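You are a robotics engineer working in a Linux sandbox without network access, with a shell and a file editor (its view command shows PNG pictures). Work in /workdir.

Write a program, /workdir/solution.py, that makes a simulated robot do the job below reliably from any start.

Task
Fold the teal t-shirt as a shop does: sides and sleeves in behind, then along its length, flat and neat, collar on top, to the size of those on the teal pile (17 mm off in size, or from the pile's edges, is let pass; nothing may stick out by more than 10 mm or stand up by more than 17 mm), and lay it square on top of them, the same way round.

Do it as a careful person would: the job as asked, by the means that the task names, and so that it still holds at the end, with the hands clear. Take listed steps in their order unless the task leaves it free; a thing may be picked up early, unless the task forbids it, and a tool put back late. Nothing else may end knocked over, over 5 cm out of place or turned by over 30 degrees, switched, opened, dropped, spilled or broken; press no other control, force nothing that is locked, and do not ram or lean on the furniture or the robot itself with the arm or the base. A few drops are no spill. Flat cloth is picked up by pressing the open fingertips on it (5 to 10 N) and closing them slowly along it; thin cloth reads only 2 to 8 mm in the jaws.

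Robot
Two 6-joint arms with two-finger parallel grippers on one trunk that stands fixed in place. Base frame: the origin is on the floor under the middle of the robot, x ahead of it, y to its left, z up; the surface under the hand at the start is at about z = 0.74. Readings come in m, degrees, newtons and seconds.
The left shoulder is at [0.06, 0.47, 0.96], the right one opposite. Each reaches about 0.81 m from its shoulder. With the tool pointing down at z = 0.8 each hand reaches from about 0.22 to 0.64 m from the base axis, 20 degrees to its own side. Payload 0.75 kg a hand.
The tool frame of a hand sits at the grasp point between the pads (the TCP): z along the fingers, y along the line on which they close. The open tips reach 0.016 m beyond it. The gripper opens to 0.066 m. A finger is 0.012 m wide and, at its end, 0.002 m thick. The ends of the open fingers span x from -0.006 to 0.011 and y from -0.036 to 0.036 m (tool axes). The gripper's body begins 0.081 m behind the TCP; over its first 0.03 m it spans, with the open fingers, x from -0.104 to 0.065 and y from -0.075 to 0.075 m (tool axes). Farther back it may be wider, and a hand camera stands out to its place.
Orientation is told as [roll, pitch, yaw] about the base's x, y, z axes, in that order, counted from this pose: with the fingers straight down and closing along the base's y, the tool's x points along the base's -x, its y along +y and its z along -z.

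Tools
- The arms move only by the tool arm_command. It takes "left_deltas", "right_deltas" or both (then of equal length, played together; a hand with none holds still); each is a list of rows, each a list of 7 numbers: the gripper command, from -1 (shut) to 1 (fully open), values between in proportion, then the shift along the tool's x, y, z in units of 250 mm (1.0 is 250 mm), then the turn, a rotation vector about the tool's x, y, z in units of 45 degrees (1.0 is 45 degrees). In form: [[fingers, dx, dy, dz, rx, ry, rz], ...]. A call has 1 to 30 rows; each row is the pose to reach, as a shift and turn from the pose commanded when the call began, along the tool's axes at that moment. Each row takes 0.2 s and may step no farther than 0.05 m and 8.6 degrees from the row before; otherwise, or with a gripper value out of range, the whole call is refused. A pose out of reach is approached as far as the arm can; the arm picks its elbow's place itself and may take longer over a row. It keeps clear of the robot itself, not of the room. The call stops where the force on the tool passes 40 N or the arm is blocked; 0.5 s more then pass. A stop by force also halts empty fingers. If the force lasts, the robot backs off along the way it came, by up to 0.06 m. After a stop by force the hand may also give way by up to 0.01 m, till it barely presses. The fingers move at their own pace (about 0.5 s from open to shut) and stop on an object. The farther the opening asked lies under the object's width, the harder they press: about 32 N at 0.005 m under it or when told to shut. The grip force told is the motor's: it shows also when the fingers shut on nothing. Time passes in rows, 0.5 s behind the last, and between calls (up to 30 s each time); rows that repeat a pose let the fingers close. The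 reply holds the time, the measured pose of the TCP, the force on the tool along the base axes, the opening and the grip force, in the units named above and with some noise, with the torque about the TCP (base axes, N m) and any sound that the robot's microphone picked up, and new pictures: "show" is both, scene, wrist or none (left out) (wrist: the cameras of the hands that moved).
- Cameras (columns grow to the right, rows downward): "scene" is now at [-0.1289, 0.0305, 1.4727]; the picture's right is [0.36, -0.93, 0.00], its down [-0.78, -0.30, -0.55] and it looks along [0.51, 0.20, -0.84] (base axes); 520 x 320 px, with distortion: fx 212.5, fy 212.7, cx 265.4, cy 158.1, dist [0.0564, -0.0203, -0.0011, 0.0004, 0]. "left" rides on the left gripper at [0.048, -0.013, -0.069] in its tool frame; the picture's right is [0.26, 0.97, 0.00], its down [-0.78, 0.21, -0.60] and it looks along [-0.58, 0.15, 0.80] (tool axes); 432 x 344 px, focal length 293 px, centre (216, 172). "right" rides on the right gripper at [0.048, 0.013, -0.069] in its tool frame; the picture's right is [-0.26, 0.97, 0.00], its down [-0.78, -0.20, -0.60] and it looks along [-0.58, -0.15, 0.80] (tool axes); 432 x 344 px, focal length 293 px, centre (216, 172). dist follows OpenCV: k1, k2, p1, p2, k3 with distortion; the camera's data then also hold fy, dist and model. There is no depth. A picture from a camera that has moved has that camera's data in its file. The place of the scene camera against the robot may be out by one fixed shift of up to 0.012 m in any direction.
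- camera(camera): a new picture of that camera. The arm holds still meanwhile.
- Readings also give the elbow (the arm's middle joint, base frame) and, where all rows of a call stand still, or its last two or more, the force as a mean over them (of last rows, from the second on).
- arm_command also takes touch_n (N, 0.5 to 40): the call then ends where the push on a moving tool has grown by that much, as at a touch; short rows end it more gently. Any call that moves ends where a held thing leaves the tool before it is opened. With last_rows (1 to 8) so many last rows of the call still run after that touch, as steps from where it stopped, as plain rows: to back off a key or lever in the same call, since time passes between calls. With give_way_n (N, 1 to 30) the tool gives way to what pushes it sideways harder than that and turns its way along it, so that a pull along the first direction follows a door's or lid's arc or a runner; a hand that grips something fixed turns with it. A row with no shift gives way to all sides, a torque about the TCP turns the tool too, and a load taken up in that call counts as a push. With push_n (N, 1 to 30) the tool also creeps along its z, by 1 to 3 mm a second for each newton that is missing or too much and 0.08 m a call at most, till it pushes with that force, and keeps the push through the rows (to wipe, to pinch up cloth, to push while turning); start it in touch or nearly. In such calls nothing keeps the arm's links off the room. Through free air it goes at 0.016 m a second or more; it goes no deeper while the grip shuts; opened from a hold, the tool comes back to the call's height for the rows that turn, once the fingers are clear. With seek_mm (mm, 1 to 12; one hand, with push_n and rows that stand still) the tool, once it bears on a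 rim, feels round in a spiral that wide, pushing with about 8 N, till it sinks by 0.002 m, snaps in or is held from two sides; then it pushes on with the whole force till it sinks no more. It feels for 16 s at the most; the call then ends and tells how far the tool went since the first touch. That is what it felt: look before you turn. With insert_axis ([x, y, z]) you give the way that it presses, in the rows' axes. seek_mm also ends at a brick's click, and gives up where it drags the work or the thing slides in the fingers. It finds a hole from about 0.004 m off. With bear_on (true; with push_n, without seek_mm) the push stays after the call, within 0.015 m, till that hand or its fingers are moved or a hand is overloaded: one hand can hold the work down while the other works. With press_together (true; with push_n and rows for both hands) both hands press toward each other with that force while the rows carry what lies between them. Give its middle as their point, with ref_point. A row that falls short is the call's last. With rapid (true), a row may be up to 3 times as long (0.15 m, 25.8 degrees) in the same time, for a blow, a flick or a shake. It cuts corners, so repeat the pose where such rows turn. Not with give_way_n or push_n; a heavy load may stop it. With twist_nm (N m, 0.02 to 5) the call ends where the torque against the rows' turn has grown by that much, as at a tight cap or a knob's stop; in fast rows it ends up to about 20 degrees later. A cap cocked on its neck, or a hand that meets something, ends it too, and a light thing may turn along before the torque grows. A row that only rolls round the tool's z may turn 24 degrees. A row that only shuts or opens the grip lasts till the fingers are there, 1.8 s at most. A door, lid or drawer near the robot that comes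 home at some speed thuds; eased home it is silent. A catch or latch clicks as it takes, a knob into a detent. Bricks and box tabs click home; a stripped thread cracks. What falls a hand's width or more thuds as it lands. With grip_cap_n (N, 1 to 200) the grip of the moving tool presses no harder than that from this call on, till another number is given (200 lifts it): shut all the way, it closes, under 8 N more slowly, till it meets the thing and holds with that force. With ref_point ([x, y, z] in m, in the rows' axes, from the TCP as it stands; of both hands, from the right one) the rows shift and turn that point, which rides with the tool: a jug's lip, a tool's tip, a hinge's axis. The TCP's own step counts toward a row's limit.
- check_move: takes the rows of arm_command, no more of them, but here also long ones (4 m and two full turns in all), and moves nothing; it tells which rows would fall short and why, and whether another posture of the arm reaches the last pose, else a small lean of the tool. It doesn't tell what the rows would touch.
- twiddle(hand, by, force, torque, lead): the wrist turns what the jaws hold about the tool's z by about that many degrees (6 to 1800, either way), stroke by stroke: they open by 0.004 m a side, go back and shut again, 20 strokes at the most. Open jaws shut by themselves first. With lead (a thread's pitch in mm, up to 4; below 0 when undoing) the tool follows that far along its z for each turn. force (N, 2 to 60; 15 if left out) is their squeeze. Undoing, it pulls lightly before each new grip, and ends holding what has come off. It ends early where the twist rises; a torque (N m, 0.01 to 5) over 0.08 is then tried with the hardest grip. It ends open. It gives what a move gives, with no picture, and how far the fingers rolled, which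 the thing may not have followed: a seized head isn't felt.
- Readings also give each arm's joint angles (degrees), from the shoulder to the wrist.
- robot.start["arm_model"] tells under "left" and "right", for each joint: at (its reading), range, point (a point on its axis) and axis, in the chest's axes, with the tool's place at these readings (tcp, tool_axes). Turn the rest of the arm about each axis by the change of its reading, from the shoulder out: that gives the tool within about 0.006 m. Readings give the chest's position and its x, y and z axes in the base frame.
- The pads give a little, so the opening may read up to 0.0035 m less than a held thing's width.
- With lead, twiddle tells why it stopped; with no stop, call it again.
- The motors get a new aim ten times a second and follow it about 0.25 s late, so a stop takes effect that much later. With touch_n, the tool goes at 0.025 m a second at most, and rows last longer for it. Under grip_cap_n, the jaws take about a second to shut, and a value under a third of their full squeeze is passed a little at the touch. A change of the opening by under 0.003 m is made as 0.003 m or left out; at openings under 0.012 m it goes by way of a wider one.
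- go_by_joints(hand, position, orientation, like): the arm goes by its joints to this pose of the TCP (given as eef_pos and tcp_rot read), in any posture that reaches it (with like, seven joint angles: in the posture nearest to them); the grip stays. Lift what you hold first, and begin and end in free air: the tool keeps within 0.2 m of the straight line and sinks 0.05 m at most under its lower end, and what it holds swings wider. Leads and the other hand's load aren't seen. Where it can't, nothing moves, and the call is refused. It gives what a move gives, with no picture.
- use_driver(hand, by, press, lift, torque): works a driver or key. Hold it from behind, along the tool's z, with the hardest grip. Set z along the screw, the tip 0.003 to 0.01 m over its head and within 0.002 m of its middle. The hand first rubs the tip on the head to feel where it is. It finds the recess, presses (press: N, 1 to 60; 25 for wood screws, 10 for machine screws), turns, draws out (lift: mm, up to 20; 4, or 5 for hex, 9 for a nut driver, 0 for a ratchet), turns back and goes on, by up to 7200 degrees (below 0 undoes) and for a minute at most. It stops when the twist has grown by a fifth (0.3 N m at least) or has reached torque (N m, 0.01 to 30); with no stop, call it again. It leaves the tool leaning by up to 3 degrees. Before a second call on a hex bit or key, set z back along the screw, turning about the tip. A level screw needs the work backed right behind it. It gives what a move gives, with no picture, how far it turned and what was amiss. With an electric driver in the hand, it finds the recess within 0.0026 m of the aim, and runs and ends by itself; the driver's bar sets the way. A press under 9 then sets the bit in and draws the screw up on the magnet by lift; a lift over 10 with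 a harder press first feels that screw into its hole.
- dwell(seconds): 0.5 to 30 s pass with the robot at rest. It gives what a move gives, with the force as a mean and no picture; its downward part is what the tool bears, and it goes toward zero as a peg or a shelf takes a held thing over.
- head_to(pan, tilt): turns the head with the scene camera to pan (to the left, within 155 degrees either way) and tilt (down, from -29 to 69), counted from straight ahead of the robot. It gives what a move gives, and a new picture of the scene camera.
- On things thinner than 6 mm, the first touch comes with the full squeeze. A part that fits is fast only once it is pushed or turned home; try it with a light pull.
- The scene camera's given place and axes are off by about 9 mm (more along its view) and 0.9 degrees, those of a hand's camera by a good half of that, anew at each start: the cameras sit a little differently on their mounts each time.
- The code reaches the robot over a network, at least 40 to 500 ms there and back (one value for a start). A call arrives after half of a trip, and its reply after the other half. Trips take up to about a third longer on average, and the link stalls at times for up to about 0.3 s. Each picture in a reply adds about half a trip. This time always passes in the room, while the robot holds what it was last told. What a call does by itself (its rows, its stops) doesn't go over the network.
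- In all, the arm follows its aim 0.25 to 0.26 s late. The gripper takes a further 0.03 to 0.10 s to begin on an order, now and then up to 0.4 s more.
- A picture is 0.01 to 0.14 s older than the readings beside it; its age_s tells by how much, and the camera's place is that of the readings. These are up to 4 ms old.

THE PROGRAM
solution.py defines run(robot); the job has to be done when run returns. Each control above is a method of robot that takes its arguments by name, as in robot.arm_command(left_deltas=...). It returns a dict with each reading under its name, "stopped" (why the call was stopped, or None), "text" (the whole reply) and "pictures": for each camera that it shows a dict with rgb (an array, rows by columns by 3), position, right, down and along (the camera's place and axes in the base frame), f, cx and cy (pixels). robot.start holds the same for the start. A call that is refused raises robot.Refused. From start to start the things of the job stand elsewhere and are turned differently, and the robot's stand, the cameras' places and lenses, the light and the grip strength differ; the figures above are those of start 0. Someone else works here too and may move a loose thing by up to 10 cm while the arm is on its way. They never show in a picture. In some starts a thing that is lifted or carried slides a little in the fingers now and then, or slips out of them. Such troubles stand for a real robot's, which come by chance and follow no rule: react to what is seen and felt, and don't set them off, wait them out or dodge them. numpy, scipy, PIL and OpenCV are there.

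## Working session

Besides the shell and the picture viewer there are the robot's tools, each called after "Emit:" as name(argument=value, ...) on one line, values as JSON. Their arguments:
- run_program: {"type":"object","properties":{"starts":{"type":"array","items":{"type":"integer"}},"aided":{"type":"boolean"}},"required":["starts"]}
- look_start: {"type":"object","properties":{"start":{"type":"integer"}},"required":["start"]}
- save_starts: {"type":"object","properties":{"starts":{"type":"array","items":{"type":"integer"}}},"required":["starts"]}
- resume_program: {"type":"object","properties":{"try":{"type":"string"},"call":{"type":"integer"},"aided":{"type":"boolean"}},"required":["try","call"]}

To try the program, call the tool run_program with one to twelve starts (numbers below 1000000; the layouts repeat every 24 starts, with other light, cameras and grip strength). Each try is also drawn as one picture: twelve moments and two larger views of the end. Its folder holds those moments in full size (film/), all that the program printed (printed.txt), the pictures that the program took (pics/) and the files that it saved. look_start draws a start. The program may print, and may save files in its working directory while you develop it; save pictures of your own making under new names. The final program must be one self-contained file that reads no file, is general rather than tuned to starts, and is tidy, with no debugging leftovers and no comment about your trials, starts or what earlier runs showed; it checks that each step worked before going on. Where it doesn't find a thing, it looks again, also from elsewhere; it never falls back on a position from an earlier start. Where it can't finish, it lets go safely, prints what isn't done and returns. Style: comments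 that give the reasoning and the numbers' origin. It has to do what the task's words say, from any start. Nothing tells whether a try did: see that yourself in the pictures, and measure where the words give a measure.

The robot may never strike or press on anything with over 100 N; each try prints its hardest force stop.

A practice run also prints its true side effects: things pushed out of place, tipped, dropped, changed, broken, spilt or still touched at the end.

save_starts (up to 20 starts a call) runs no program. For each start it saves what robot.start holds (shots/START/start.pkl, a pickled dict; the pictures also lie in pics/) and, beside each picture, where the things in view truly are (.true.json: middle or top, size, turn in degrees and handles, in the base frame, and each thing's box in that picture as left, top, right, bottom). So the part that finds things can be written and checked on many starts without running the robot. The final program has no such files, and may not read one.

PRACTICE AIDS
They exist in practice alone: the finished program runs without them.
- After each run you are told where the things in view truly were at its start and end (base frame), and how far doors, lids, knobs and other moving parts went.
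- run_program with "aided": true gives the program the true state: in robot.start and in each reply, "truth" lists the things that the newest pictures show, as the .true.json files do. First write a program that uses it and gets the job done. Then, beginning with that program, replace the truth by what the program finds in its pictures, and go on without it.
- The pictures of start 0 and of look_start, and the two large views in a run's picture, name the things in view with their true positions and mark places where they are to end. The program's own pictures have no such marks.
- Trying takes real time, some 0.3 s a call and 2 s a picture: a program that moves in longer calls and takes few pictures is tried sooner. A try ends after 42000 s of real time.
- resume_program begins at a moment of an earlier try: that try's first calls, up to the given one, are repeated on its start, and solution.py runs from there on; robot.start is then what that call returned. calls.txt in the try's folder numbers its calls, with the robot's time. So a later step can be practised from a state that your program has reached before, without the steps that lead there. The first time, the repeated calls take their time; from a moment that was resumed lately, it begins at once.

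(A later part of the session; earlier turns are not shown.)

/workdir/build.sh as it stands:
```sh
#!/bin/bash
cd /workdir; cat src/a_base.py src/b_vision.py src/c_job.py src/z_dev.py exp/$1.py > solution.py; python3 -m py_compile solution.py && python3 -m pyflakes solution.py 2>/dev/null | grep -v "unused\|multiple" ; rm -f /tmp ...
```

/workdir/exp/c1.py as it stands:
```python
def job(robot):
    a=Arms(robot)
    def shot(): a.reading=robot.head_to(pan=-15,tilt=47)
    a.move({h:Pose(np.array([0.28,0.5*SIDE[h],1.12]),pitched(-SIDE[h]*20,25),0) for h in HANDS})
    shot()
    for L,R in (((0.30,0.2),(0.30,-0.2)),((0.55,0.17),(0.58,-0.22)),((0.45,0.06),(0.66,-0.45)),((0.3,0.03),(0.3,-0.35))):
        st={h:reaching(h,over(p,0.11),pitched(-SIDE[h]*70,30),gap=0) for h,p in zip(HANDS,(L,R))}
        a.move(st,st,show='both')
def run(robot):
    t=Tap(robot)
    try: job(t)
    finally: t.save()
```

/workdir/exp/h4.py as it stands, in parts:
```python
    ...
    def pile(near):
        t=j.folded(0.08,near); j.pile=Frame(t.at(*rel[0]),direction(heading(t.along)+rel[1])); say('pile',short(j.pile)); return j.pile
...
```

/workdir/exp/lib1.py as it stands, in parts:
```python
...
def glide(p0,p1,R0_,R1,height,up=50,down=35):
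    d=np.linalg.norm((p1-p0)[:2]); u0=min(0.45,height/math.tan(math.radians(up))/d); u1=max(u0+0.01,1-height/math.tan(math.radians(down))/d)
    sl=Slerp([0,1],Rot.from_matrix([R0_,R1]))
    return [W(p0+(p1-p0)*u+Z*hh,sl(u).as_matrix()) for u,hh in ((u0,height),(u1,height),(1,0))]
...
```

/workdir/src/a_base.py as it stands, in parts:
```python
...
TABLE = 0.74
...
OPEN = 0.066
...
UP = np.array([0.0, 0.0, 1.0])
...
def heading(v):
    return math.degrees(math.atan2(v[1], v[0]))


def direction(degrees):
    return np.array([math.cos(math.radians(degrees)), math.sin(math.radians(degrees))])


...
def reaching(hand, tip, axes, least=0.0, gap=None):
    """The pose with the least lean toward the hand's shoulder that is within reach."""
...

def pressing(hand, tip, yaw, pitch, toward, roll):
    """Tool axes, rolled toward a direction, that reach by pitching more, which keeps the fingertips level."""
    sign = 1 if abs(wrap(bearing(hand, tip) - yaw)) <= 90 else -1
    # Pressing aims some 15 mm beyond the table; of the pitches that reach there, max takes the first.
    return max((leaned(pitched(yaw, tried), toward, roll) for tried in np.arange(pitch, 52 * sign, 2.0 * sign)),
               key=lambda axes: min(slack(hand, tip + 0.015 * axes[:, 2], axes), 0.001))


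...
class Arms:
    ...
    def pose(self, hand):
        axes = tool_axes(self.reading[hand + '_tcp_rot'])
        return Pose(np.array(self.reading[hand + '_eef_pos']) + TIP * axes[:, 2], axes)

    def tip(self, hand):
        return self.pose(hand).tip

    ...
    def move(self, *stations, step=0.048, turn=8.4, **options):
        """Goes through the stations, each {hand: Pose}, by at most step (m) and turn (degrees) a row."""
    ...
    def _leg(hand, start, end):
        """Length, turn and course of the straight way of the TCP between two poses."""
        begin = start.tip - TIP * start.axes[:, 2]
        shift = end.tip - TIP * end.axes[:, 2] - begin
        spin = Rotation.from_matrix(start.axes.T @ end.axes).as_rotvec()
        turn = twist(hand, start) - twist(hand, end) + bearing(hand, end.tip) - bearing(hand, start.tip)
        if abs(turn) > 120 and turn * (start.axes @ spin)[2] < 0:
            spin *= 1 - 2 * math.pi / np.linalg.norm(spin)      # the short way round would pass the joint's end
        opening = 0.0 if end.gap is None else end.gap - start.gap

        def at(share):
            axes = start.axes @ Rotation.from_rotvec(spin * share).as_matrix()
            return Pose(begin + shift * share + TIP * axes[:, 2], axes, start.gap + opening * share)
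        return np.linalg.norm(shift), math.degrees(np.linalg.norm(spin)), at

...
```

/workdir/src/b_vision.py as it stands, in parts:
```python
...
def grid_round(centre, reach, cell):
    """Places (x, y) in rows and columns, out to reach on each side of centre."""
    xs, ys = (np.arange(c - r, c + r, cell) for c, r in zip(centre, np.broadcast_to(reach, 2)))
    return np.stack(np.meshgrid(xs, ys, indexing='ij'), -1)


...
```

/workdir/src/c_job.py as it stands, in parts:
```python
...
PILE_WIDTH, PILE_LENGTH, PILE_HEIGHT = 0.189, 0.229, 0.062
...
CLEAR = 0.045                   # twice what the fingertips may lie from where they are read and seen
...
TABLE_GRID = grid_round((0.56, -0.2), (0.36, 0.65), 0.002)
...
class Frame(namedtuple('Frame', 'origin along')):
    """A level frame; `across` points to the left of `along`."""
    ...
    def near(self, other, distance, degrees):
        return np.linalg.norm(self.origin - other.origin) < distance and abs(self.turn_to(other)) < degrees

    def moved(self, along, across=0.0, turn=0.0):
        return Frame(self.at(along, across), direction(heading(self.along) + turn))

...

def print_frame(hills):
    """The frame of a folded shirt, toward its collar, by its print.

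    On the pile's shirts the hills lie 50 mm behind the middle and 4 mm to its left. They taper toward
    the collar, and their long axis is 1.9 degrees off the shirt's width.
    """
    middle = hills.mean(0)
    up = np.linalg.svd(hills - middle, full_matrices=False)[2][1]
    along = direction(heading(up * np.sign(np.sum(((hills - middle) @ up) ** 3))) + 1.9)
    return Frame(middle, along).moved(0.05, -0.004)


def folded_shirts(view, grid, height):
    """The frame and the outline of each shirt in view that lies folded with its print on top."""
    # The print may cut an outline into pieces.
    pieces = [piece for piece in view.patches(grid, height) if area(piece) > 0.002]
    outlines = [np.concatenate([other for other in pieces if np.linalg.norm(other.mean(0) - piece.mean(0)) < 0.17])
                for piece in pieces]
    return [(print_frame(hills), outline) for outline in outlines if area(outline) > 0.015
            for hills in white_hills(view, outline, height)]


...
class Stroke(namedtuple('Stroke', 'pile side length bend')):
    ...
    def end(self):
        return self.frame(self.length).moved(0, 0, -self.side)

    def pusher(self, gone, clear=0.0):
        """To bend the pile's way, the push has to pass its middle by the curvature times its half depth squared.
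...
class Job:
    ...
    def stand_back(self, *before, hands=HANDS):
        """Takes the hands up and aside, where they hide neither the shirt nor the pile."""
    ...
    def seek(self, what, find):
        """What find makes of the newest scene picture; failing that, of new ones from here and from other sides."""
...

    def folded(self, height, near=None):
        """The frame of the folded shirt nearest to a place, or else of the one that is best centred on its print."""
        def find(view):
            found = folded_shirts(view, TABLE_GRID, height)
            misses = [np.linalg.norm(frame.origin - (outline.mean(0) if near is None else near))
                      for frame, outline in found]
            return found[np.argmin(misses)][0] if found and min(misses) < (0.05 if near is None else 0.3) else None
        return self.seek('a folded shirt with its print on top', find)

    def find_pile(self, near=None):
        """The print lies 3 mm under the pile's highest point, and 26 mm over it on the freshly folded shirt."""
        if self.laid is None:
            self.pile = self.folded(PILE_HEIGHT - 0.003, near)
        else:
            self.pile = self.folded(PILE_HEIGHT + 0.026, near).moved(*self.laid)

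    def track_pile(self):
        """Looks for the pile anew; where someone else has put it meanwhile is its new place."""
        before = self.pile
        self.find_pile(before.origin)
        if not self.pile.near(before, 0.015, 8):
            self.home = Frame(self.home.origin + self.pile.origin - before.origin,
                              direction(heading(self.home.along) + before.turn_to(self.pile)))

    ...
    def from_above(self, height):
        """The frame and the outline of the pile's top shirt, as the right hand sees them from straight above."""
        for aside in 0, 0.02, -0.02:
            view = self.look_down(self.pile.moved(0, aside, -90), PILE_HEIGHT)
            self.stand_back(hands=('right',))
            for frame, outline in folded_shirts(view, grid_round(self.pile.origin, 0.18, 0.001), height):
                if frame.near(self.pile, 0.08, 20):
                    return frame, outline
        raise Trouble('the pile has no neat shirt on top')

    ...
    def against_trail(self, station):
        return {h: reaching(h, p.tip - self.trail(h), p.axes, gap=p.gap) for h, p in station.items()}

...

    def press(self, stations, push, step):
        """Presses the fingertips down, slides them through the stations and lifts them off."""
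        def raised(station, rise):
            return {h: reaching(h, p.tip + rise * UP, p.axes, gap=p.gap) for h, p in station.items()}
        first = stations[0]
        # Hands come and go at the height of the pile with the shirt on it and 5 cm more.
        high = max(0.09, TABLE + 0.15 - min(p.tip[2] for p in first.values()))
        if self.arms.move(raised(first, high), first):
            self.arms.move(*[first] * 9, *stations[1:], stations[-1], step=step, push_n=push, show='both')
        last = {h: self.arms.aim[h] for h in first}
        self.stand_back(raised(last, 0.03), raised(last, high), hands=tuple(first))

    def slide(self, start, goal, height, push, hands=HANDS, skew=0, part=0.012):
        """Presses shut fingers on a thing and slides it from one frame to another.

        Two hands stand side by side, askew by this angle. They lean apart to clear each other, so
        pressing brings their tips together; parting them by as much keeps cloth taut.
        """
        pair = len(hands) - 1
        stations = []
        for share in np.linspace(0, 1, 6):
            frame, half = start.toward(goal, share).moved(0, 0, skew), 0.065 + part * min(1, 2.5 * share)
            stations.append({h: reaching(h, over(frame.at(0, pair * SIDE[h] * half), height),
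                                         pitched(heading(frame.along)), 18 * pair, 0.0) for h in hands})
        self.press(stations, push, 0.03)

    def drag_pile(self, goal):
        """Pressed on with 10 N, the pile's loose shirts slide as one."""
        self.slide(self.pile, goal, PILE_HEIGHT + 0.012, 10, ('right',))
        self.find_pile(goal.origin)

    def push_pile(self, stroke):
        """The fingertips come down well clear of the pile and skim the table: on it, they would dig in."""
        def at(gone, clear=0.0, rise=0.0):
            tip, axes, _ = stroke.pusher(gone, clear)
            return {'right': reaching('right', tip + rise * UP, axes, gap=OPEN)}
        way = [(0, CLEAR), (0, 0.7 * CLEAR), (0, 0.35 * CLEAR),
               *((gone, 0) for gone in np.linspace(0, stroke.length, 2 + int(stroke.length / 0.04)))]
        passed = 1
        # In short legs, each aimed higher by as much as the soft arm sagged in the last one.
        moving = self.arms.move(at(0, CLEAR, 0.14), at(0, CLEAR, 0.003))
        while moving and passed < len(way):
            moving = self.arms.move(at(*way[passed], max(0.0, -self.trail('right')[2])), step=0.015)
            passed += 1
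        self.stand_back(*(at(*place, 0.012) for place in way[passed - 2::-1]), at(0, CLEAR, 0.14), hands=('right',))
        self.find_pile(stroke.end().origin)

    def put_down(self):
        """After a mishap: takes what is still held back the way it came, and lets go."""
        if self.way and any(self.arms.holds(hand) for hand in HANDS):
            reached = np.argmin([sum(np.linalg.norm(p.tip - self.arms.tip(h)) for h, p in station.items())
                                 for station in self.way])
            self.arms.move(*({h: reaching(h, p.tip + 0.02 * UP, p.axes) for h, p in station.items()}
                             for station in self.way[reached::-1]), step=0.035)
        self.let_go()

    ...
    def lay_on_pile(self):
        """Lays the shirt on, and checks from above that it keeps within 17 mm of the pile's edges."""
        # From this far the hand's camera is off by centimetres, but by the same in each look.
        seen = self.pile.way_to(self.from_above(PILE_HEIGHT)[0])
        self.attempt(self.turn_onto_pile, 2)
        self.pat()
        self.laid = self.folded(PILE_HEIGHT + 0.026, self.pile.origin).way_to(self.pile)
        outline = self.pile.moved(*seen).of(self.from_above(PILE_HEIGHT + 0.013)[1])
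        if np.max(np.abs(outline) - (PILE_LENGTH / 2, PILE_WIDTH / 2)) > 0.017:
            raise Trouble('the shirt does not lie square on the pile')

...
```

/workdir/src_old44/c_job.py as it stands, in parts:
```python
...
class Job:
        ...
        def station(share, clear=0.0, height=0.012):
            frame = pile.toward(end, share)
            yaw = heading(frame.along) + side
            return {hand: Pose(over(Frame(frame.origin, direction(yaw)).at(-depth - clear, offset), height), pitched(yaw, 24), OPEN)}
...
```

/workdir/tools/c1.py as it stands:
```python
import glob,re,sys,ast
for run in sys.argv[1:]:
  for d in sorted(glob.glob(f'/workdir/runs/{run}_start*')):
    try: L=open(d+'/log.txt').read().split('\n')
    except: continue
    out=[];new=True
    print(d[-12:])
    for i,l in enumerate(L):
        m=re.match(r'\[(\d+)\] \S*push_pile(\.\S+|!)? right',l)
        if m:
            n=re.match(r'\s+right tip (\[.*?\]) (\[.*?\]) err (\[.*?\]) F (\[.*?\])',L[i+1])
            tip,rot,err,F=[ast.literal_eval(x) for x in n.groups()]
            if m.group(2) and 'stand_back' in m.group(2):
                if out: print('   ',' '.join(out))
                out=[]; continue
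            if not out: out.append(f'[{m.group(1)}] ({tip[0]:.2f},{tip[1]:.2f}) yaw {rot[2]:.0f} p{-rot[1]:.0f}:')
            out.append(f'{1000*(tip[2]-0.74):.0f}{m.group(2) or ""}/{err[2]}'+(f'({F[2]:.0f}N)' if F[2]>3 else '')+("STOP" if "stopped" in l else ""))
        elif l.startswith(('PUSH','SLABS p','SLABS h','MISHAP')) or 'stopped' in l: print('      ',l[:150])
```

```bash
cd /workdir && grep -A2 "^\[\(2[89]\|3[0-5]\)\]" runs/091_start257/log.txt | grep -v shirt | cut -c1-400; grep -v "shirt\|tip" runs/091_start255/log.txt | grep "PLAN\|HOME\|folded" | cut -c1-250;  grep -A1 "^\[\(4[4-9]\|5[0-7]\)\]" runs/091_start255/log.txt | cut -c1-300
```

```text
[28] job.push.push_pile right t=53.8 real=54  
     right tip [0.3776, -0.5759, 0.7502] [3.0, -26.7, 78.5] err [-12, 8, -14] F [2.6, -2.4, -0.7] gap 0.066  
[29] job.push.push_pile.stand_back right t=58.0 real=57  
     right tip [0.2979, -0.4454, 1.1095] [1.7, -22.6, 20.4] err [-2, 5, -10] F [-0.3, -0.3, -0.9] gap 0.066  
--
[30] job.push.push_pile right t=62.9 real=60  
     right tip [0.2482, -0.449, 0.8445] [-60.5, -12.7, -119.6] err [-11, 8, -3] F [-1.4, 0.4, 0.8] gap 0.066  
[31] job.push.push_pile right t=66.3 real=65  ["right hand out of reach, approached as far as the arm can: row 14 (row 14: the arm would meet the robot's body; short by 0.004 m and 9.0 degrees)"]
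     right tip [0.2673, -0.4382, 0.8068] [-43.9, -61.2, 131.2] err [-13, 18, 30] F [2.6, 1.4, 7.8] gap 0.066  
[32] job.push.push_pile.stand_back right t=67.3 real=68  ["right hand out of reach, approached as far as the arm can: row 2 (row 2: the arm would meet the robot's body; short by 0.007 m and 8.0 degrees)"]
     right tip [0.273, -0.4407, 0.8031] [-34.6, -62.7, 116.5] err [-3, 23, -3] F [2.2, 1.2, 2.4] gap 0.066  !!j7 169.0
[33] job.push.push_pile.stand_back.free right t=68.1 real=69  ['right hand out of reach, approached as far as the arm can: row 1 (row 1: joint 6 at its end (1 is at the shoulder); short by 0.011 m and 0.0 degrees)']
     right tip [0.2712, -0.4525, 0.834] [-34.1, -62.6, 115.2] err [4, 15, -60] F [1.1, -0.7, -1.9] gap 0.066  !!j7 174.8
[34] job.push.push_pile.stand_back.free go_by_joints t=71.5 real=72  
[35] job.push.push_pile.stand_back right t=72.3 real=73  
     right tip [0.2988, -0.4514, 1.1107] [0.9, -23.6, 19.1] err [-1, -1, -9] F [-0.3, -0.8, -1.6] gap 0.066  
  > folded -> F(0.569,-0.623,-23.1)
HOME F(0.569,-0.623,-23.1)
  > folded -> F(0.463,-0.519,-23.4)
  > folded -> F(0.397,-0.452,-23.2)
  > folded -> F(0.337,-0.584,-28.2)
PLAN F(0.337,-0.584,-28.2) 0.031 [(90, 0.14, -13, 'F(0.417,-0.469,-41.2)'), (0, 0.14, -13, 'F(0.511,-0.572,-54.2)'), (0, np.float64(0.077), 26, 'F(0.569,-0.623,-28.2)')]
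  > folded -> F(0.434,-0.493,-54.1)
PLAN F(0.434,-0.493,-54.1) 0.019 [(0, np.float64(0.187), 26, 'F(0.575,-0.616,-28.1)')]
  > folded -> F(0.565,-0.595,-33.8)
PLAN F(0.565,-0.595,-33.8) 0.019 [(90, 0.1, 26, 'F(0.600,-0.501,-7.8)'), (-90, np.float64(0.125), -13, 'F(0.569,-0.623,-20.8)')]
  > folded -> F(0.570,-0.582,-26.2)
PLAN F(0.570,-0.582,-26.2) 0.025 [(-90, np.float64(0.041), 0, 'F(0.552,-0.619,-26.2)')]
  > folded -> F(0.569,-0.583,-26.6)
PLAN F(0.569,-0.583,-26.6) 0.026 [(-90, np.float64(0.04), 0, 'F(0.552,-0.619,-26.6)')]
  > folded -> F(0.569,-0.583,-26.5)
PLAN F(0.569,-0.583,-26.5) 0.026 [(-90, np.float64(0.04), 0, 'F(0.552,-0.619,-26.5)')]
  > folded -> F(0.569,-0.584,-26.5)
PLAN F(0.569,-0.584,-26.5) 0.026 [(-90, np.float64(0.04), 0, 'F(0.552,-0.619,-26.5)')]
  > folded -> F(0.569,-0.583,-26.5)
PLAN F(0.569,-0.583,-26.5) 0.026 [(-90, np.float64(0.04), 0, 'F(0.552,-0.619,-26.5)')]
  > folded -> F(0.569,-0.583,-26.5)
PLAN F(0.569,-0.583,-26.5) 0.026 [(-90, np.float64(0.04), 0, 'F(0.552,-0.619,-26.5)')]
  > folded -> F(0.569,-0.583,-26.5)
  > folded -> F(0.580,-0.591,-25.5)
[44] job.return_pile.push_pile right t=102.2 real=106  
     right tip [0.5132, -0.7208, 0.7418] [1.7, -25.7, 56.4] err [-7, 13, -12] F [0.4, -0.6, 0.7] gap 0.0659  
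--
[45] job.return_pile.push_pile right t=103.3 real=106  
     right tip [0.5138, -0.7201, 0.7402] [2.1, -25.7, 55.2] err [-14, 2, -22] F [2.6, -4.4, 0.7] gap 0.0659  
--
[46] job.return_pile.push_pile right t=104.5 real=107  
     right tip [0.5248, -0.6973, 0.7438] [2.9, -25.7, 55.9] err [-12, 12, -27] F [3.3, -1.7, -2.2] gap 0.0659  
--
[47] job.return_pile.push_pile right t=105.7 real=108  
     right tip [0.5306, -0.6873, 0.7477] [3.1, -25.6, 55.6] err [-15, 9, -27] F [2.0, -2.1, -1.7] gap 0.0659  
--
[48] job.return_pile.push_pile right t=107.0 real=110  
     right tip [0.5627, -0.6639, 0.7604] [2.3, -26.1, 63.3] err [-15, 5, -15] F [-4.1, 0.8, 1.7] gap 0.0659  
--
[49] job.return_pile.push_pile right t=108.3 real=113  
     right tip [0.5911, -0.6422, 0.7592] [1.5, -26.2, 71.8] err [-14, -6, -5] F [-4.5, -0.8, 10.7] gap 0.0656  
--
[50] job.return_pile.push_pile right t=109.7 real=116  
     right tip [0.6186, -0.6136, 0.7627] [-6.2, -25.6, 82.6] err [-9, -13, 7] F [-5.4, -2.6, 19.5] gap 0.0659  
--
[51] job.return_pile.push_pile.stand_back right t=114.7 real=123  
     right tip [0.2959, -0.4463, 1.1085] [1.3, -23.3, 20.3] err [-4, 4, -11] F [-0.1, -0.1, -1.5] gap 0.0659  
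--
[52] job.return_pile.push_pile right t=119.6 real=125  
     right tip [0.6202, -0.4456, 0.7507] [9.5, -20.6, -119.3] err [-12, 12, -3] F [-6.4, 0.4, 15.9] gap 0.0659  
--
[53] job.return_pile.push_pile right t=120.6 real=126  
     right tip [0.6202, -0.4451, 0.7509] [9.3, -20.7, -118.4] err [-6, 24, -3] F [4.6, 4.1, 11.8] gap 0.0659  
--
[54] job.return_pile.push_pile right t=121.7 real=127  
     right tip [0.6173, -0.4461, 0.7508] [8.3, -21.0, -117.0] err [-1, 37, -3] F [7.6, 6.5, 8.9] gap 0.0653  
--
[55] job.return_pile.push_pile right t=122.9 real=127  
     right tip [0.6091, -0.454, 0.7497] [6.1, -21.8, -115.6] err [-3, 44, -4] F [6.2, 6.0, 8.1] gap 0.0656  
--
[56] job.return_pile.push_pile right t=124.0 real=128  
     right tip [0.5977, -0.4742, 0.7484] [1.4, -24.3, -113.4] err [-5, 42, -6] F [-0.6, 5.6, 7.8] gap 0.0659  
--
[57] job.return_pile.push_pile right t=125.2 real=128  
     right tip [0.5942, -0.4811, 0.7494] [-0.1, -24.8, -111.3] err [0, 53, -7] F [6.3, 9.8, 9.5] gap 0.0659  
```

```bash
cd /workdir && for r in 088_start248 089_start278 089_start268 089_start271; do echo $r; grep "PLAN\|HOME\|SLABS" runs/$r/log.txt | sed 's/np.float64//g' | cut -c1-200; done
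```

```text
088_start248
HOME F(0.318,-0.504,19.5)
SLABS start [(0.325, -0.515, 20.0), (0.331, -0.522, 21.0), (0.335, -0.512, 18.0)]
SLABS fetched [(0.376, -0.201, 9.0), (0.385, -0.204, 11.0)]
PLAN F(0.374,-0.196,8.1) 0.041 [(-90, 0.07, -26, 'F(0.368,-0.266,-17.9)'), (-90, 0.14, 0, 'F(0.325,-0.399,-17.9)'), (-90, (0.106), 26, 'F(0.316,-0.504,8.1)')]
PLAN F(0.364,-0.254,-22.1) 0.026 [(-90, 0.07, 0, 'F(0.337,-0.319,-22.1)'), (-90, (0.187), 39, 'F(0.329,-0.505,16.9)')]
PLAN F(0.330,-0.319,-31.6) 0.036 [(-90, 0.14, 39, 'F(0.301,-0.456,7.4)'), (-90, (0.051), 0, 'F(0.307,-0.507,7.4)')]
PLAN F(0.301,-0.432,3.6) 0.013 [(-90, (0.074), 13, 'F(0.314,-0.505,16.6)')]
PLAN F(0.309,-0.476,10.4) 0.02 [(-90, (0.029), 0, 'F(0.315,-0.505,10.4)')]
PLAN F(0.313,-0.502,1.9) 0.022 [(90, 0.05, 13, 'F(0.306,-0.453,14.9)'), (-90, (0.053), 0, 'F(0.320,-0.504,14.9)')]
PLAN F(0.311,-0.437,8.8) 0.019 [(-90, (0.068), 13, 'F(0.328,-0.502,21.8)')]
SLABS home [(0.334, -0.507, 18.0), (0.343, -0.51, 21.0), (0.347, -0.505, 19.0)]
089_start278
HOME F(0.477,-0.498,-30.7)
SLABS start [(0.475, -0.495, -30.0), (0.473, -0.499, -29.0), (0.48, -0.497, -31.0)]
SLABS fetched [(0.373, -0.175, 6.0)]
PLAN F(0.376,-0.176,6.1) 0.043 [(-90, 0.24, -13, 'F(0.374,-0.416,-6.9)'), (-90, (0.132), 0, 'F(0.358,-0.547,-6.9)'), (90, (0.129), -39, 'F(0.415,-0.431,-45.9)'), (0, (0.091), 13, 'F(0.486,-0.489,-32.9
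PLAN F(0.387,-0.417,-7.6) 0.034 [(-90, (0.122), -13, 'F(0.357,-0.535,-20.6)'), (90, (0.126), -13, 'F(0.414,-0.423,-33.6)'), (0, (0.098), 0, 'F(0.496,-0.477,-33.6)'), (-90, (0.028), 0, 'F(0.481,-0.501,
PLAN F(0.358,-0.542,-22.6) 0.028 [(90, (0.128), -13, 'F(0.420,-0.431,-35.6)'), (0, (0.089), 0, 'F(0.492,-0.482,-35.6)'), (-90, (0.021), 0, 'F(0.479,-0.500,-35.6)')]
PLAN F(0.375,-0.391,168.1) 0.159 [(90, 0.14, -13, 'F(0.331,-0.524,155.1)'), (-90, (0.149), 39, 'F(0.345,-0.376,-165.9)'), (90, (0.18), 39, 'F(0.445,-0.526,-126.9)')]
PLAN F(0.409,-0.557,-29.6) 0.019 [(90, (0.09), 0, 'F(0.454,-0.479,-29.6)'), (0, (0.031), 0, 'F(0.480,-0.494,-29.6)')]
PLAN F(0.467,-0.453,-9.8) 0.027 [(-90, 0.1, -13, 'F(0.439,-0.549,-22.8)'), (90, (0.063), -13, 'F(0.470,-0.493,-35.8)')]
PLAN F(0.432,-0.544,-25.0) 0.022 [(90, (0.064), 0, 'F(0.459,-0.486,-25.0)'), (0, (0.022), 0, 'F(0.479,-0.495,-25.0)')]
SLABS home [(0.455, -0.489, -25.0), (0.455, -0.493, -24.0), (0.458, -0.492, -23.0)]
089_start268
HOME F(0.560,-0.543,13.1)
SLABS start [(0.541, -0.53, 12.0), (0.547, -0.531, 13.0)]
SLABS fetched [(0.363, -0.191, 4.0), (0.369, -0.195, 6.0)]
PLAN F(0.372,-0.195,5.9) 0.024 [(-90, 0.24, 39, 'F(0.474,-0.412,44.9)'), (-90, (0.157), -26, 'F(0.557,-0.545,18.9)')]
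PLAN F(0.501,-0.401,46.9) 0.023 [(-90, (0.154), -39, 'F(0.572,-0.538,7.9)')]
PLAN F(0.596,-0.552,7.4) 0.038 []
SLABS home [(0.576, -0.539, 6.0)]
089_start271
HOME F(0.422,-0.644,-23.1)
SLABS start [(0.427, -0.647, -22.0), (0.426, -0.655, -20.0), (0.433, -0.649, -23.0)]
SLABS fetched [(0.378, -0.182, 2.0), (0.385, -0.188, 3.0)]
PLAN F(0.380,-0.182,1.7) 0.025 [(-90, 0.14, 26, 'F(0.416,-0.317,27.7)'), (-90, 0.24, -39, 'F(0.450,-0.555,-11.3)'), (-90, (0.093), -13, 'F(0.421,-0.643,-24.3)')]
PLAN F(0.406,-0.319,17.2) 0.025 [(-90, 0.14, 0, 'F(0.447,-0.453,17.2)'), (-90, 0.14, -39, 'F(0.442,-0.592,-21.8)'), (-90, (0.055), 0, 'F(0.421,-0.643,-21.8)')]
PLAN F(0.429,-0.459,6.2) 0.02 [(-90, 0.07, 0, 'F(0.437,-0.528,6.2)'), (-90, (0.116), -26, 'F(0.423,-0.644,-19.8)')]
PLAN F(0.428,-0.524,-5.2) 0.026 [(-90, (0.12), -13, 'F(0.404,-0.641,-18.2)')]
PLAN F(0.392,-0.633,-29.9) 0.032 []
SLABS home [(0.397, -0.638, -29.0), (0.397, -0.642, -28.0), (0.403, -0.641, -28.0)]
```

```bash
cd /workdir && python3 - <<'EOF'
p='src/a_base.py'; s=open(p).read()
s=s.replace("        if abs(turn) > 120 and turn * (start.axes @ spin)[2] < 0:\n","        if np.sign(turn) * math.degrees((start.axes @ spin)[2]) < -120:\n")
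s=s.replace('''def pressing(hand''','''def raised(station, rise):
    """The poses of a station, {hand: Pose}, this much higher."""
    return {hand: reaching(hand, pose.tip + rise * UP, pose.axes, gap=pose.gap) for hand, pose in station.items()}


def pressing(hand''')
open(p,'w').write(s)
p='src/c_job.py'; s=open(p).read()
old=s[s.index("    def press(self, stations"):s.index("    def slide(self")]
new='''    def glide(self, stations, push, step):
        """Presses the fingertips down where they stand, and slides them through the stations."""
        return self.arms.move(*[stations[0]] * 8, *stations, stations[-1], step=step, push_n=push, show='both')

    def press(self, stations, push, step):
        """Glides through the stations; the hands come and go 5 cm over the pile with the shirt on it."""
        high = max(0.09, TABLE + 0.15 - min(pose.tip[2] for pose in stations[0].values()))
        if self.arms.move(raised(stations[0], high), stations[0]):
            self.glide(stations, push, step)
        last = {hand: self.arms.aim[hand] for hand in stations[0]}
        self.stand_back(raised(last, 0.03), raised(last, high), hands=tuple(last))

'''
s=s.replace(old,new)
old=s[s.index("    def push_pile(self, stroke):"):s.index("    def put_down(self):")]
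new='''    def push_pile(self, stroke):
        """The fingertips come down well clear of the pile, push it, and leave by the way they came."""
        poses = [stroke.pusher(0, CLEAR), stroke.pusher(0, CLEAR / 2),
                 *map(stroke.pusher, np.linspace(0, stroke.length, 2 + int(stroke.length / 0.04)))]
        way = [{'right': reaching('right', pose.tip, pose.axes, gap=OPEN)} for pose in poses]
        done = self.arms.move(raised(way[0], 0.14), way[0])
        if stroke.side:
            done = done and self.glide(way, 3, 0.015)
        else:
            # Gliding away from the robot, the fingertips would dig into the table, so here they skim it.
            done = done and all(self.arms.move(self.against_trail(station), step=0.015) for station in way[1:])
        way_out = way[-2::-1] if done else [{'right': self.arms.aim['right']}]
        self.stand_back(*(raised(station, 0.015) for station in way_out), raised(way_out[-1], 0.14), hands=('right',))
        self.find_pile(stroke.end())

'''
s=s.replace(old,new)
s=s.replace('''def print_frame(hills):
    """The frame of a folded shirt, toward its collar, by its print.
''','''def print_frame(hills, roughly=None):
    """The frame of a folded shirt, toward its collar, by its print; that direction may be roughly known.
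''')
s=s.replace('''    along = direction(heading(up * np.sign(np.sum(((hills - middle) @ up) ** 3))) + 1.9)
    return Frame(middle, along).moved(0.05, -0.004)''','''    sense = np.sum(((hills - middle) @ up) ** 3) if roughly is None else up @ roughly
    return Frame(middle, direction(heading(np.sign(sense) * up) + 1.9)).moved(0.05, -0.004)''')
s=s.replace("def folded_shirts(view, grid, height):","def folded_shirts(view, grid, height, roughly=None):")
s=s.replace("[(print_frame(hills), outline) for","[(print_frame(hills, roughly), outline) for")
old=s[s.index("    def folded(self"):s.index("    def find_pile(self")]
new='''    def folded(self, height, near=None):
        """The frame of the folded shirt nearest to a frame, or else of the one that is best centred on its print."""
        def find(view):
            found = folded_shirts(view, TABLE_GRID, height, near and near.along)
            misses = [np.linalg.norm(frame.origin - (near.origin if near else outline.mean(0)))
                      for frame, outline in found]
            return found[np.argmin(misses)][0] if found and min(misses) < (0.3 if near else 0.05) else None
        return self.seek('a folded shirt with its print on top', find)

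'''
s=s.replace(old,new)
s=s.replace("self.find_pile(before.origin)","self.find_pile(before)").replace("self.find_pile(goal.origin)","self.find_pile(goal)")
s=s.replace("self.folded(PILE_HEIGHT + 0.026, self.pile.origin)","self.folded(PILE_HEIGHT + 0.026, self.pile)")
s=s.replace("""            for frame, outline in folded_shirts(view, grid_round(self.pile.origin, 0.18, 0.001), height):
""","""            grid = grid_round(self.pile.origin, 0.18, 0.001)
            for frame, outline in folded_shirts(view, grid, height, self.pile.along):
""")
open(p,'w').write(s)
EOF
grep -n "find_pile(\|self.folded(" src/c_job.py; ./build.sh v1
```

```text
254:    def find_pile(self, near=None):
257:            self.pile = self.folded(PILE_HEIGHT - 0.003, near)
259:            self.pile = self.folded(PILE_HEIGHT + 0.026, near).moved(*self.laid)
264:        self.find_pile(before)
465:        self.find_pile(goal)
480:        self.find_pile(stroke.end())
507:        self.find_pile()
765:                self.find_pile(goal)
817:        self.laid = self.folded(PILE_HEIGHT + 0.026, self.pile).way_to(self.pile)
```

Emit:
run_program(starts=[279,257,255,249,283,270], aided=true)

```text
start 279: the program ran to its end; ended at 121 s after 41 calls; force stops 0; side effects: none; picture: runs/092_start279/film.png
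truly, at the start (base frame, m): teal t-shirt middle [0.474, -0.141, 0.768], its own corners (two of the hem, then the upper outer ends) [[0.409, -0.131, 0.742], [0.448, -0.214, 0.742], [0.481, -0.237, 0.741], [0.42, -0.064, 0.741]], the middle of its top edge [0.575, -0.15, 0.742], 21% lying open; folded teal t-shirt middle [0.579, -0.627, 0.792], turned -112.0 degrees; folded teal t-shirt middle [0.578, -0.634, 0.771], turned -111.0 degrees; folded teal t-shirt middle [0.585, -0.629, 0.75], turned -114.0 degrees
truly, at the end (base frame, m): teal t-shirt middle [0.474, -0.141, 0.768], its own corners (two of the hem, then the upper outer ends) [[0.409, -0.131, 0.742], [0.448, -0.214, 0.742], [0.481, -0.237, 0.741], [0.42, -0.064, 0.741]], the middle of its top edge [0.575, -0.15, 0.742], 21% lying open

start 257: the program ran to its end; ended at 93 s after 36 calls; force stops 0; side effects: none; picture: runs/092_start257/film.png
truly, at the start (base frame, m): teal t-shirt middle [0.455, -0.091, 0.768], its own corners (two of the hem, then the upper outer ends) [[0.392, -0.074, 0.742], [0.422, -0.161, 0.742], [0.452, -0.188, 0.741], [0.41, -0.009, 0.741]], the middle of its top edge [0.555, -0.11, 0.742], 20% lying open
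truly, at the end (base frame, m): teal t-shirt middle [0.455, -0.091, 0.768], its own corners (two of the hem, then the upper outer ends) [[0.392, -0.074, 0.742], [0.422, -0.161, 0.742], [0.452, -0.188, 0.741], [0.41, -0.009, 0.741]], the middle of its top edge [0.555, -0.11, 0.742], 20% lying open; folded teal t-shirt middle [0.514, -0.569, 0.792], turned -99.0 degrees; folded teal t-shirt middle [0.516, -0.582, 0.771], turned -98.0 degrees

start 255: the program ran to its end; ended at 117 s after 40 calls; force stops 0; side effects: none; picture: runs/092_start255/film.png
truly, at the start (base frame, m): teal t-shirt middle [0.474, -0.141, 0.768], its own corners (two of the hem, then the upper outer ends) [[0.409, -0.131, 0.742], [0.448, -0.214, 0.742], [0.481, -0.237, 0.741], [0.42, -0.064, 0.741]], the middle of its top edge [0.575, -0.15, 0.742], 21% lying open
truly, at the end (base frame, m): teal t-shirt middle [0.474, -0.141, 0.768], its own corners (two of the hem, then the upper outer ends) [[0.409, -0.131, 0.742], [0.448, -0.214, 0.742], [0.481, -0.237, 0.741], [0.42, -0.064, 0.741]], the middle of its top edge [0.575, -0.15, 0.742], 21% lying open

start 249: the program ran to its end; ended at 136 s after 44 calls; force stops 0; side effects: none; picture: runs/092_start249/film.png
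truly, at the start (base frame, m): teal t-shirt middle [0.358, -0.017, 0.768], its own corners (two of the hem, then the upper outer ends) [[0.307, 0.025, 0.742], [0.298, -0.067, 0.742], [0.315, -0.104, 0.741], [0.351, 0.076, 0.741]], the middle of its top edge [0.441, -0.076, 0.742], 21% lying open
truly, at the end (base frame, m): teal t-shirt middle [0.358, -0.017, 0.768], its own corners (two of the hem, then the upper outer ends) [[0.307, 0.025, 0.742], [0.298, -0.067, 0.742], [0.315, -0.104, 0.741], [0.351, 0.076, 0.741]], the middle of its top edge [0.441, -0.076, 0.742], 21% lying open

start 283: the program ran to its end; ended at 112 s after 35 calls; force stops 0; side effects: none; picture: runs/092_start283/film.png
truly, at the start (base frame, m): teal t-shirt middle [0.407, 0.089, 0.768], its own corners (two of the hem, then the upper outer ends) [[0.342, 0.094, 0.742], [0.388, 0.014, 0.742], [0.423, -0.006, 0.741], [0.348, 0.161, 0.741]], the middle of its top edge [0.509, 0.089, 0.742], 20% lying open; folded teal t-shirt middle [0.428, -0.391, 0.792], turned -73.0 degrees; folded teal t-shirt middle [0.434, -0.396, 0.771], turned -72.0 degrees
truly, at the end (base frame, m): teal t-shirt middle [0.407, 0.089, 0.768], its own corners (two of the hem, then the upper outer ends) [[0.342, 0.094, 0.742], [0.388, 0.014, 0.742], [0.423, -0.006, 0.741], [0.348, 0.161, 0.741]], the middle of its top edge [0.509, 0.089, 0.742], 20% lying open; folded teal t-shirt middle [0.448, -0.356, 0.792], turned -55.0 degrees; folded teal t-shirt middle [0.452, -0.362, 0.771], turned -54.0 degrees; folded teal t-shirt middle [0.449, -0.361, 0.75], turned -54.0 degrees

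start 270: the program ran to its end; ended at 113 s after 34 calls; force stops 0; side effects: none; picture: runs/092_start270/film.png
truly, at the start (base frame, m): teal t-shirt middle [0.457, 0.142, 0.768], its own corners (two of the hem, then the upper outer ends) [[0.392, 0.152, 0.742], [0.431, 0.069, 0.742], [0.465, 0.046, 0.741], [0.403, 0.218, 0.741]], the middle of its top edge [0.558, 0.134, 0.742], 21% lying open; folded teal t-shirt middle [0.473, -0.405, 0.792], turned -57.0 degrees
truly, at the end (base frame, m): teal t-shirt middle [0.457, 0.142, 0.768], its own corners (two of the hem, then the upper outer ends) [[0.392, 0.152, 0.742], [0.431, 0.069, 0.742], [0.465, 0.046, 0.741], [0.403, 0.218, 0.741]], the middle of its top edge [0.558, 0.134, 0.742], 21% lying open; folded teal t-shirt middle [0.496, -0.375, 0.792], turned -62.0 degrees; folded teal t-shirt middle [0.501, -0.382, 0.771], turned -61.0 degrees; folded teal t-shirt middle [0.499, -0.38, 0.75], turned -61.0 degrees
```

```bash
cd /workdir && python3 tools/c1.py 092
```

```text
092_start249
    [15] (0.45,-0.32) yaw -118 p27: 7/-4 6.glide!/-5
       PUSH -90 0.15 miss [3.0, 5.0, -2.0]
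       SLABS pushed [(0.331, -0.573, -31.0), (0.329, -0.577, -30.0), (0.336, -0.576, -32.0)]
    [19] (0.28,-0.71) yaw 59 p27: 16/5 7.glide!/-4 5.glide!/-6
    [23] (0.38,-0.22) yaw -84 p26: 12/1 5.glide!/-6 6.glide!/-5
    [28] (0.25,-0.71) yaw 65 p26: 20/9 10.glide!/-1
    [31] (0.33,-0.39) yaw -66 p19: 15/4 10/3 10/2 7/-2 12/-1 12/0 12/1
       SLABS home []
    [40] (0.41,-0.53) yaw -22 p19: 16/5 8/1 9/-1 10/-1
       PUSH 0 0.03 miss [6.0, -2.0, -4.0]
       SLABS pushed []
092_start255
    [15] (0.44,-0.31) yaw -112 p26: 8/-3(5N) 9.glide!/-2
       PUSH -90 0.15 miss [-2.0, 8.0, -4.0]
       SLABS pushed [(0.343, -0.583, -28.0), (0.342, -0.588, -27.0), (0.35, -0.585, -29.0)]
    [19] (0.26,-0.70) yaw 62 p26: 14/3 6.glide!/-5
    [22] (0.34,-0.34) yaw -44 p19: 13/2 9/0 11/0 11/1 11/1
    [28] (0.34,-0.42) yaw -55 p18: 16/5 9/3 11/2 11/2 10/1 11/1 10/0
       SLABS home []
    [36] (0.44,-0.52) yaw -30 p18: 16/5 7/1 10/0 10/-1
       PUSH 0 0.03 miss [-6.0, -1.0, -3.0]
       SLABS pushed []
092_start257
    [12] (0.38,-0.31) yaw -83 p26: 6/-5 5.glide!/-6
       PUSH -90 0.15 miss [4.0, 12.0, -2.0]
       SLABS pushed [(0.421, -0.587, 4.0), (0.427, -0.591, 5.0), (0.432, -0.586, 3.0)]
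    [16] (0.41,-0.74) yaw 94 p26: 18/7 6.glide!/-5
       PUSH 90 0.1 miss [6.0, -7.0, -1.0]
       SLABS pushed [(0.433, -0.497, -12.0), (0.434, -0.512, -11.0), (0.438, -0.51, -11.0)]
    [19] (0.28,-0.47) yaw -12 p19: 34/23 9/-2 9/-4 9/-6 11/-6
       PUSH 0 0.05 miss [4.0, 2.0, -1.0]
       SLABS pushed [(0.485, -0.507, -13.0), (0.486, -0.521, -12.0), (0.486, -0.518, -12.0)]
    [28] (0.49,-0.37) yaw -102 p26: 9/-2 4.glide!/-7
       SLABS home [(0.48, -0.564, -4.0), (0.483, -0.573, -3.0), (0.483, -0.571, -3.0)]
    [32] (0.33,-0.56) yaw -4 p19: 20/9 9/5 10/4 11/4
       PUSH 0 0.03 miss [4.0, -2.0, -5.0]
       SLABS pushed [(0.514, -0.569, -9.0), (0.516, -0.582, -8.0)]
092_start270
    [12] (0.31,-0.34) yaw -58 p25: 8/-3(8N) 9.glide!/-2
       PUSH -90 0.15 miss [1.0, 26.0, -2.0]
       SLABS pushed [(0.469, -0.556, 30.0), (0.475, -0.565, 31.0), (0.477, -0.557, 29.0)]
    [15] (0.52,-0.69) yaw 120 p24: 11/0 7.glide!/-4
       PUSH 90 0.1 miss [6.0, -7.0, -1.0]
       SLABS pushed [(0.437, -0.467, 15.0), (0.443, -0.469, 16.0), (0.446, -0.466, 15.0)]
    [18] (0.29,-0.50) yaw 15 p19: 18/7 9/5 12/6 11/5 12/5
       PUSH 0 0.05 miss [-7.0, -5.0, -5.0]
       SLABS pushed [(0.48, -0.461, 10.0), (0.486, -0.461, 11.0), (0.485, -0.458, 11.0)]
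    [24] (0.52,-0.59) yaw 99 p26: 20/9 6.glide!/-5
    [27] (0.37,-0.24) yaw -69 p26: 15/4 8.glide!/-3
       SLABS home [(0.472, -0.386, 31.0), (0.476, -0.393, 32.0), (0.474, -0.391, 32.0)]
    [30] (0.34,-0.47) yaw 30 p19: 15/4 10/3 11/3 10/2
       PUSH 0 0.03 miss [-4.0, -3.0, -3.0]
       SLABS pushed [(0.496, -0.375, 28.0), (0.501, -0.382, 29.0), (0.499, -0.38, 29.0)]
092_start279
    [15] (0.44,-0.31) yaw -112 p27: 8/-3(16N) 9.glide!/-2
       PUSH -90 0.15 miss [-0.0, 12.0, -4.0]
       SLABS pushed [(0.346, -0.581, -27.0), (0.345, -0.585, -26.0), (0.352, -0.583, -28.0)]
    [19] (0.26,-0.69) yaw 63 p26: 16/5 4.glide!/-7
       PUSH 90 0.1 miss [10.0, -3.0, -4.0]
       SLABS pushed [(0.408, -0.508, -46.0), (0.403, -0.515, -45.0), (0.408, -0.515, -46.0)]
    [22] (0.29,-0.39) yaw -46 p19: 17/6 8/3 10/2 10/1 12/2
       PUSH 0 0.05 miss [-4.0, -9.0, -5.0]
       SLABS pushed [(0.434, -0.548, -52.0), (0.427, -0.553, -50.0), (0.43, -0.55, -50.0)]
    [28] (0.31,-0.44) yaw -51 p19: 13/2 10/2 9/-1 13/1 11/2 10/1 11/0 13/2
       SLABS home []
    [37] (0.43,-0.55) yaw -28 p18: 15/4 9/2 11/2 10/0
       PUSH 0 0.03 miss [-7.0, -3.0, -4.0]
       SLABS pushed []
092_start283
    [12] (0.35,-0.33) yaw -73 p26: 5/-6 3.glide!/-8
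       PUSH -90 0.15 miss [9.0, -19.0, 1.0]
       SLABS pushed [(0.45, -0.595, 18.0), (0.457, -0.6, 19.0), (0.461, -0.592, 17.0)]
    [16] (0.48,-0.75) yaw 108 p25: 16/5 3.glide!/-8
       PUSH 90 0.1 miss [-0.0, 2.0, 6.0]
       SLABS pushed [(0.433, -0.497, 8.0), (0.44, -0.498, 9.0), (0.444, -0.495, 9.0)]
    [19] (0.28,-0.53) yaw 10 p19: 19/8 9/4 10/3 12/4 10/3
       PUSH 0 0.05 miss [5.0, 5.0, 4.0]
       SLABS pushed [(0.487, -0.485, 12.0), (0.493, -0.486, 13.0), (0.492, -0.485, 12.0)]
    [25] (0.58,-0.61) yaw 104 p24: 18/7 5.glide!/-6(5N)
    [28] (0.52,-0.56) yaw 129 p27: 10/-1 4.glide!/-7(4N)
       SLABS home [(0.423, -0.375, 31.0), (0.427, -0.382, 32.0), (0.425, -0.381, 32.0)]
    [31] (0.30,-0.46) yaw 32 p19: 18/7 10/5 11/4 10/3
       PUSH 0 0.03 miss [2.0, 4.0, 4.0]
       SLABS pushed [(0.448, -0.356, 35.0), (0.452, -0.362, 36.0), (0.449, -0.361, 36.0)]
```

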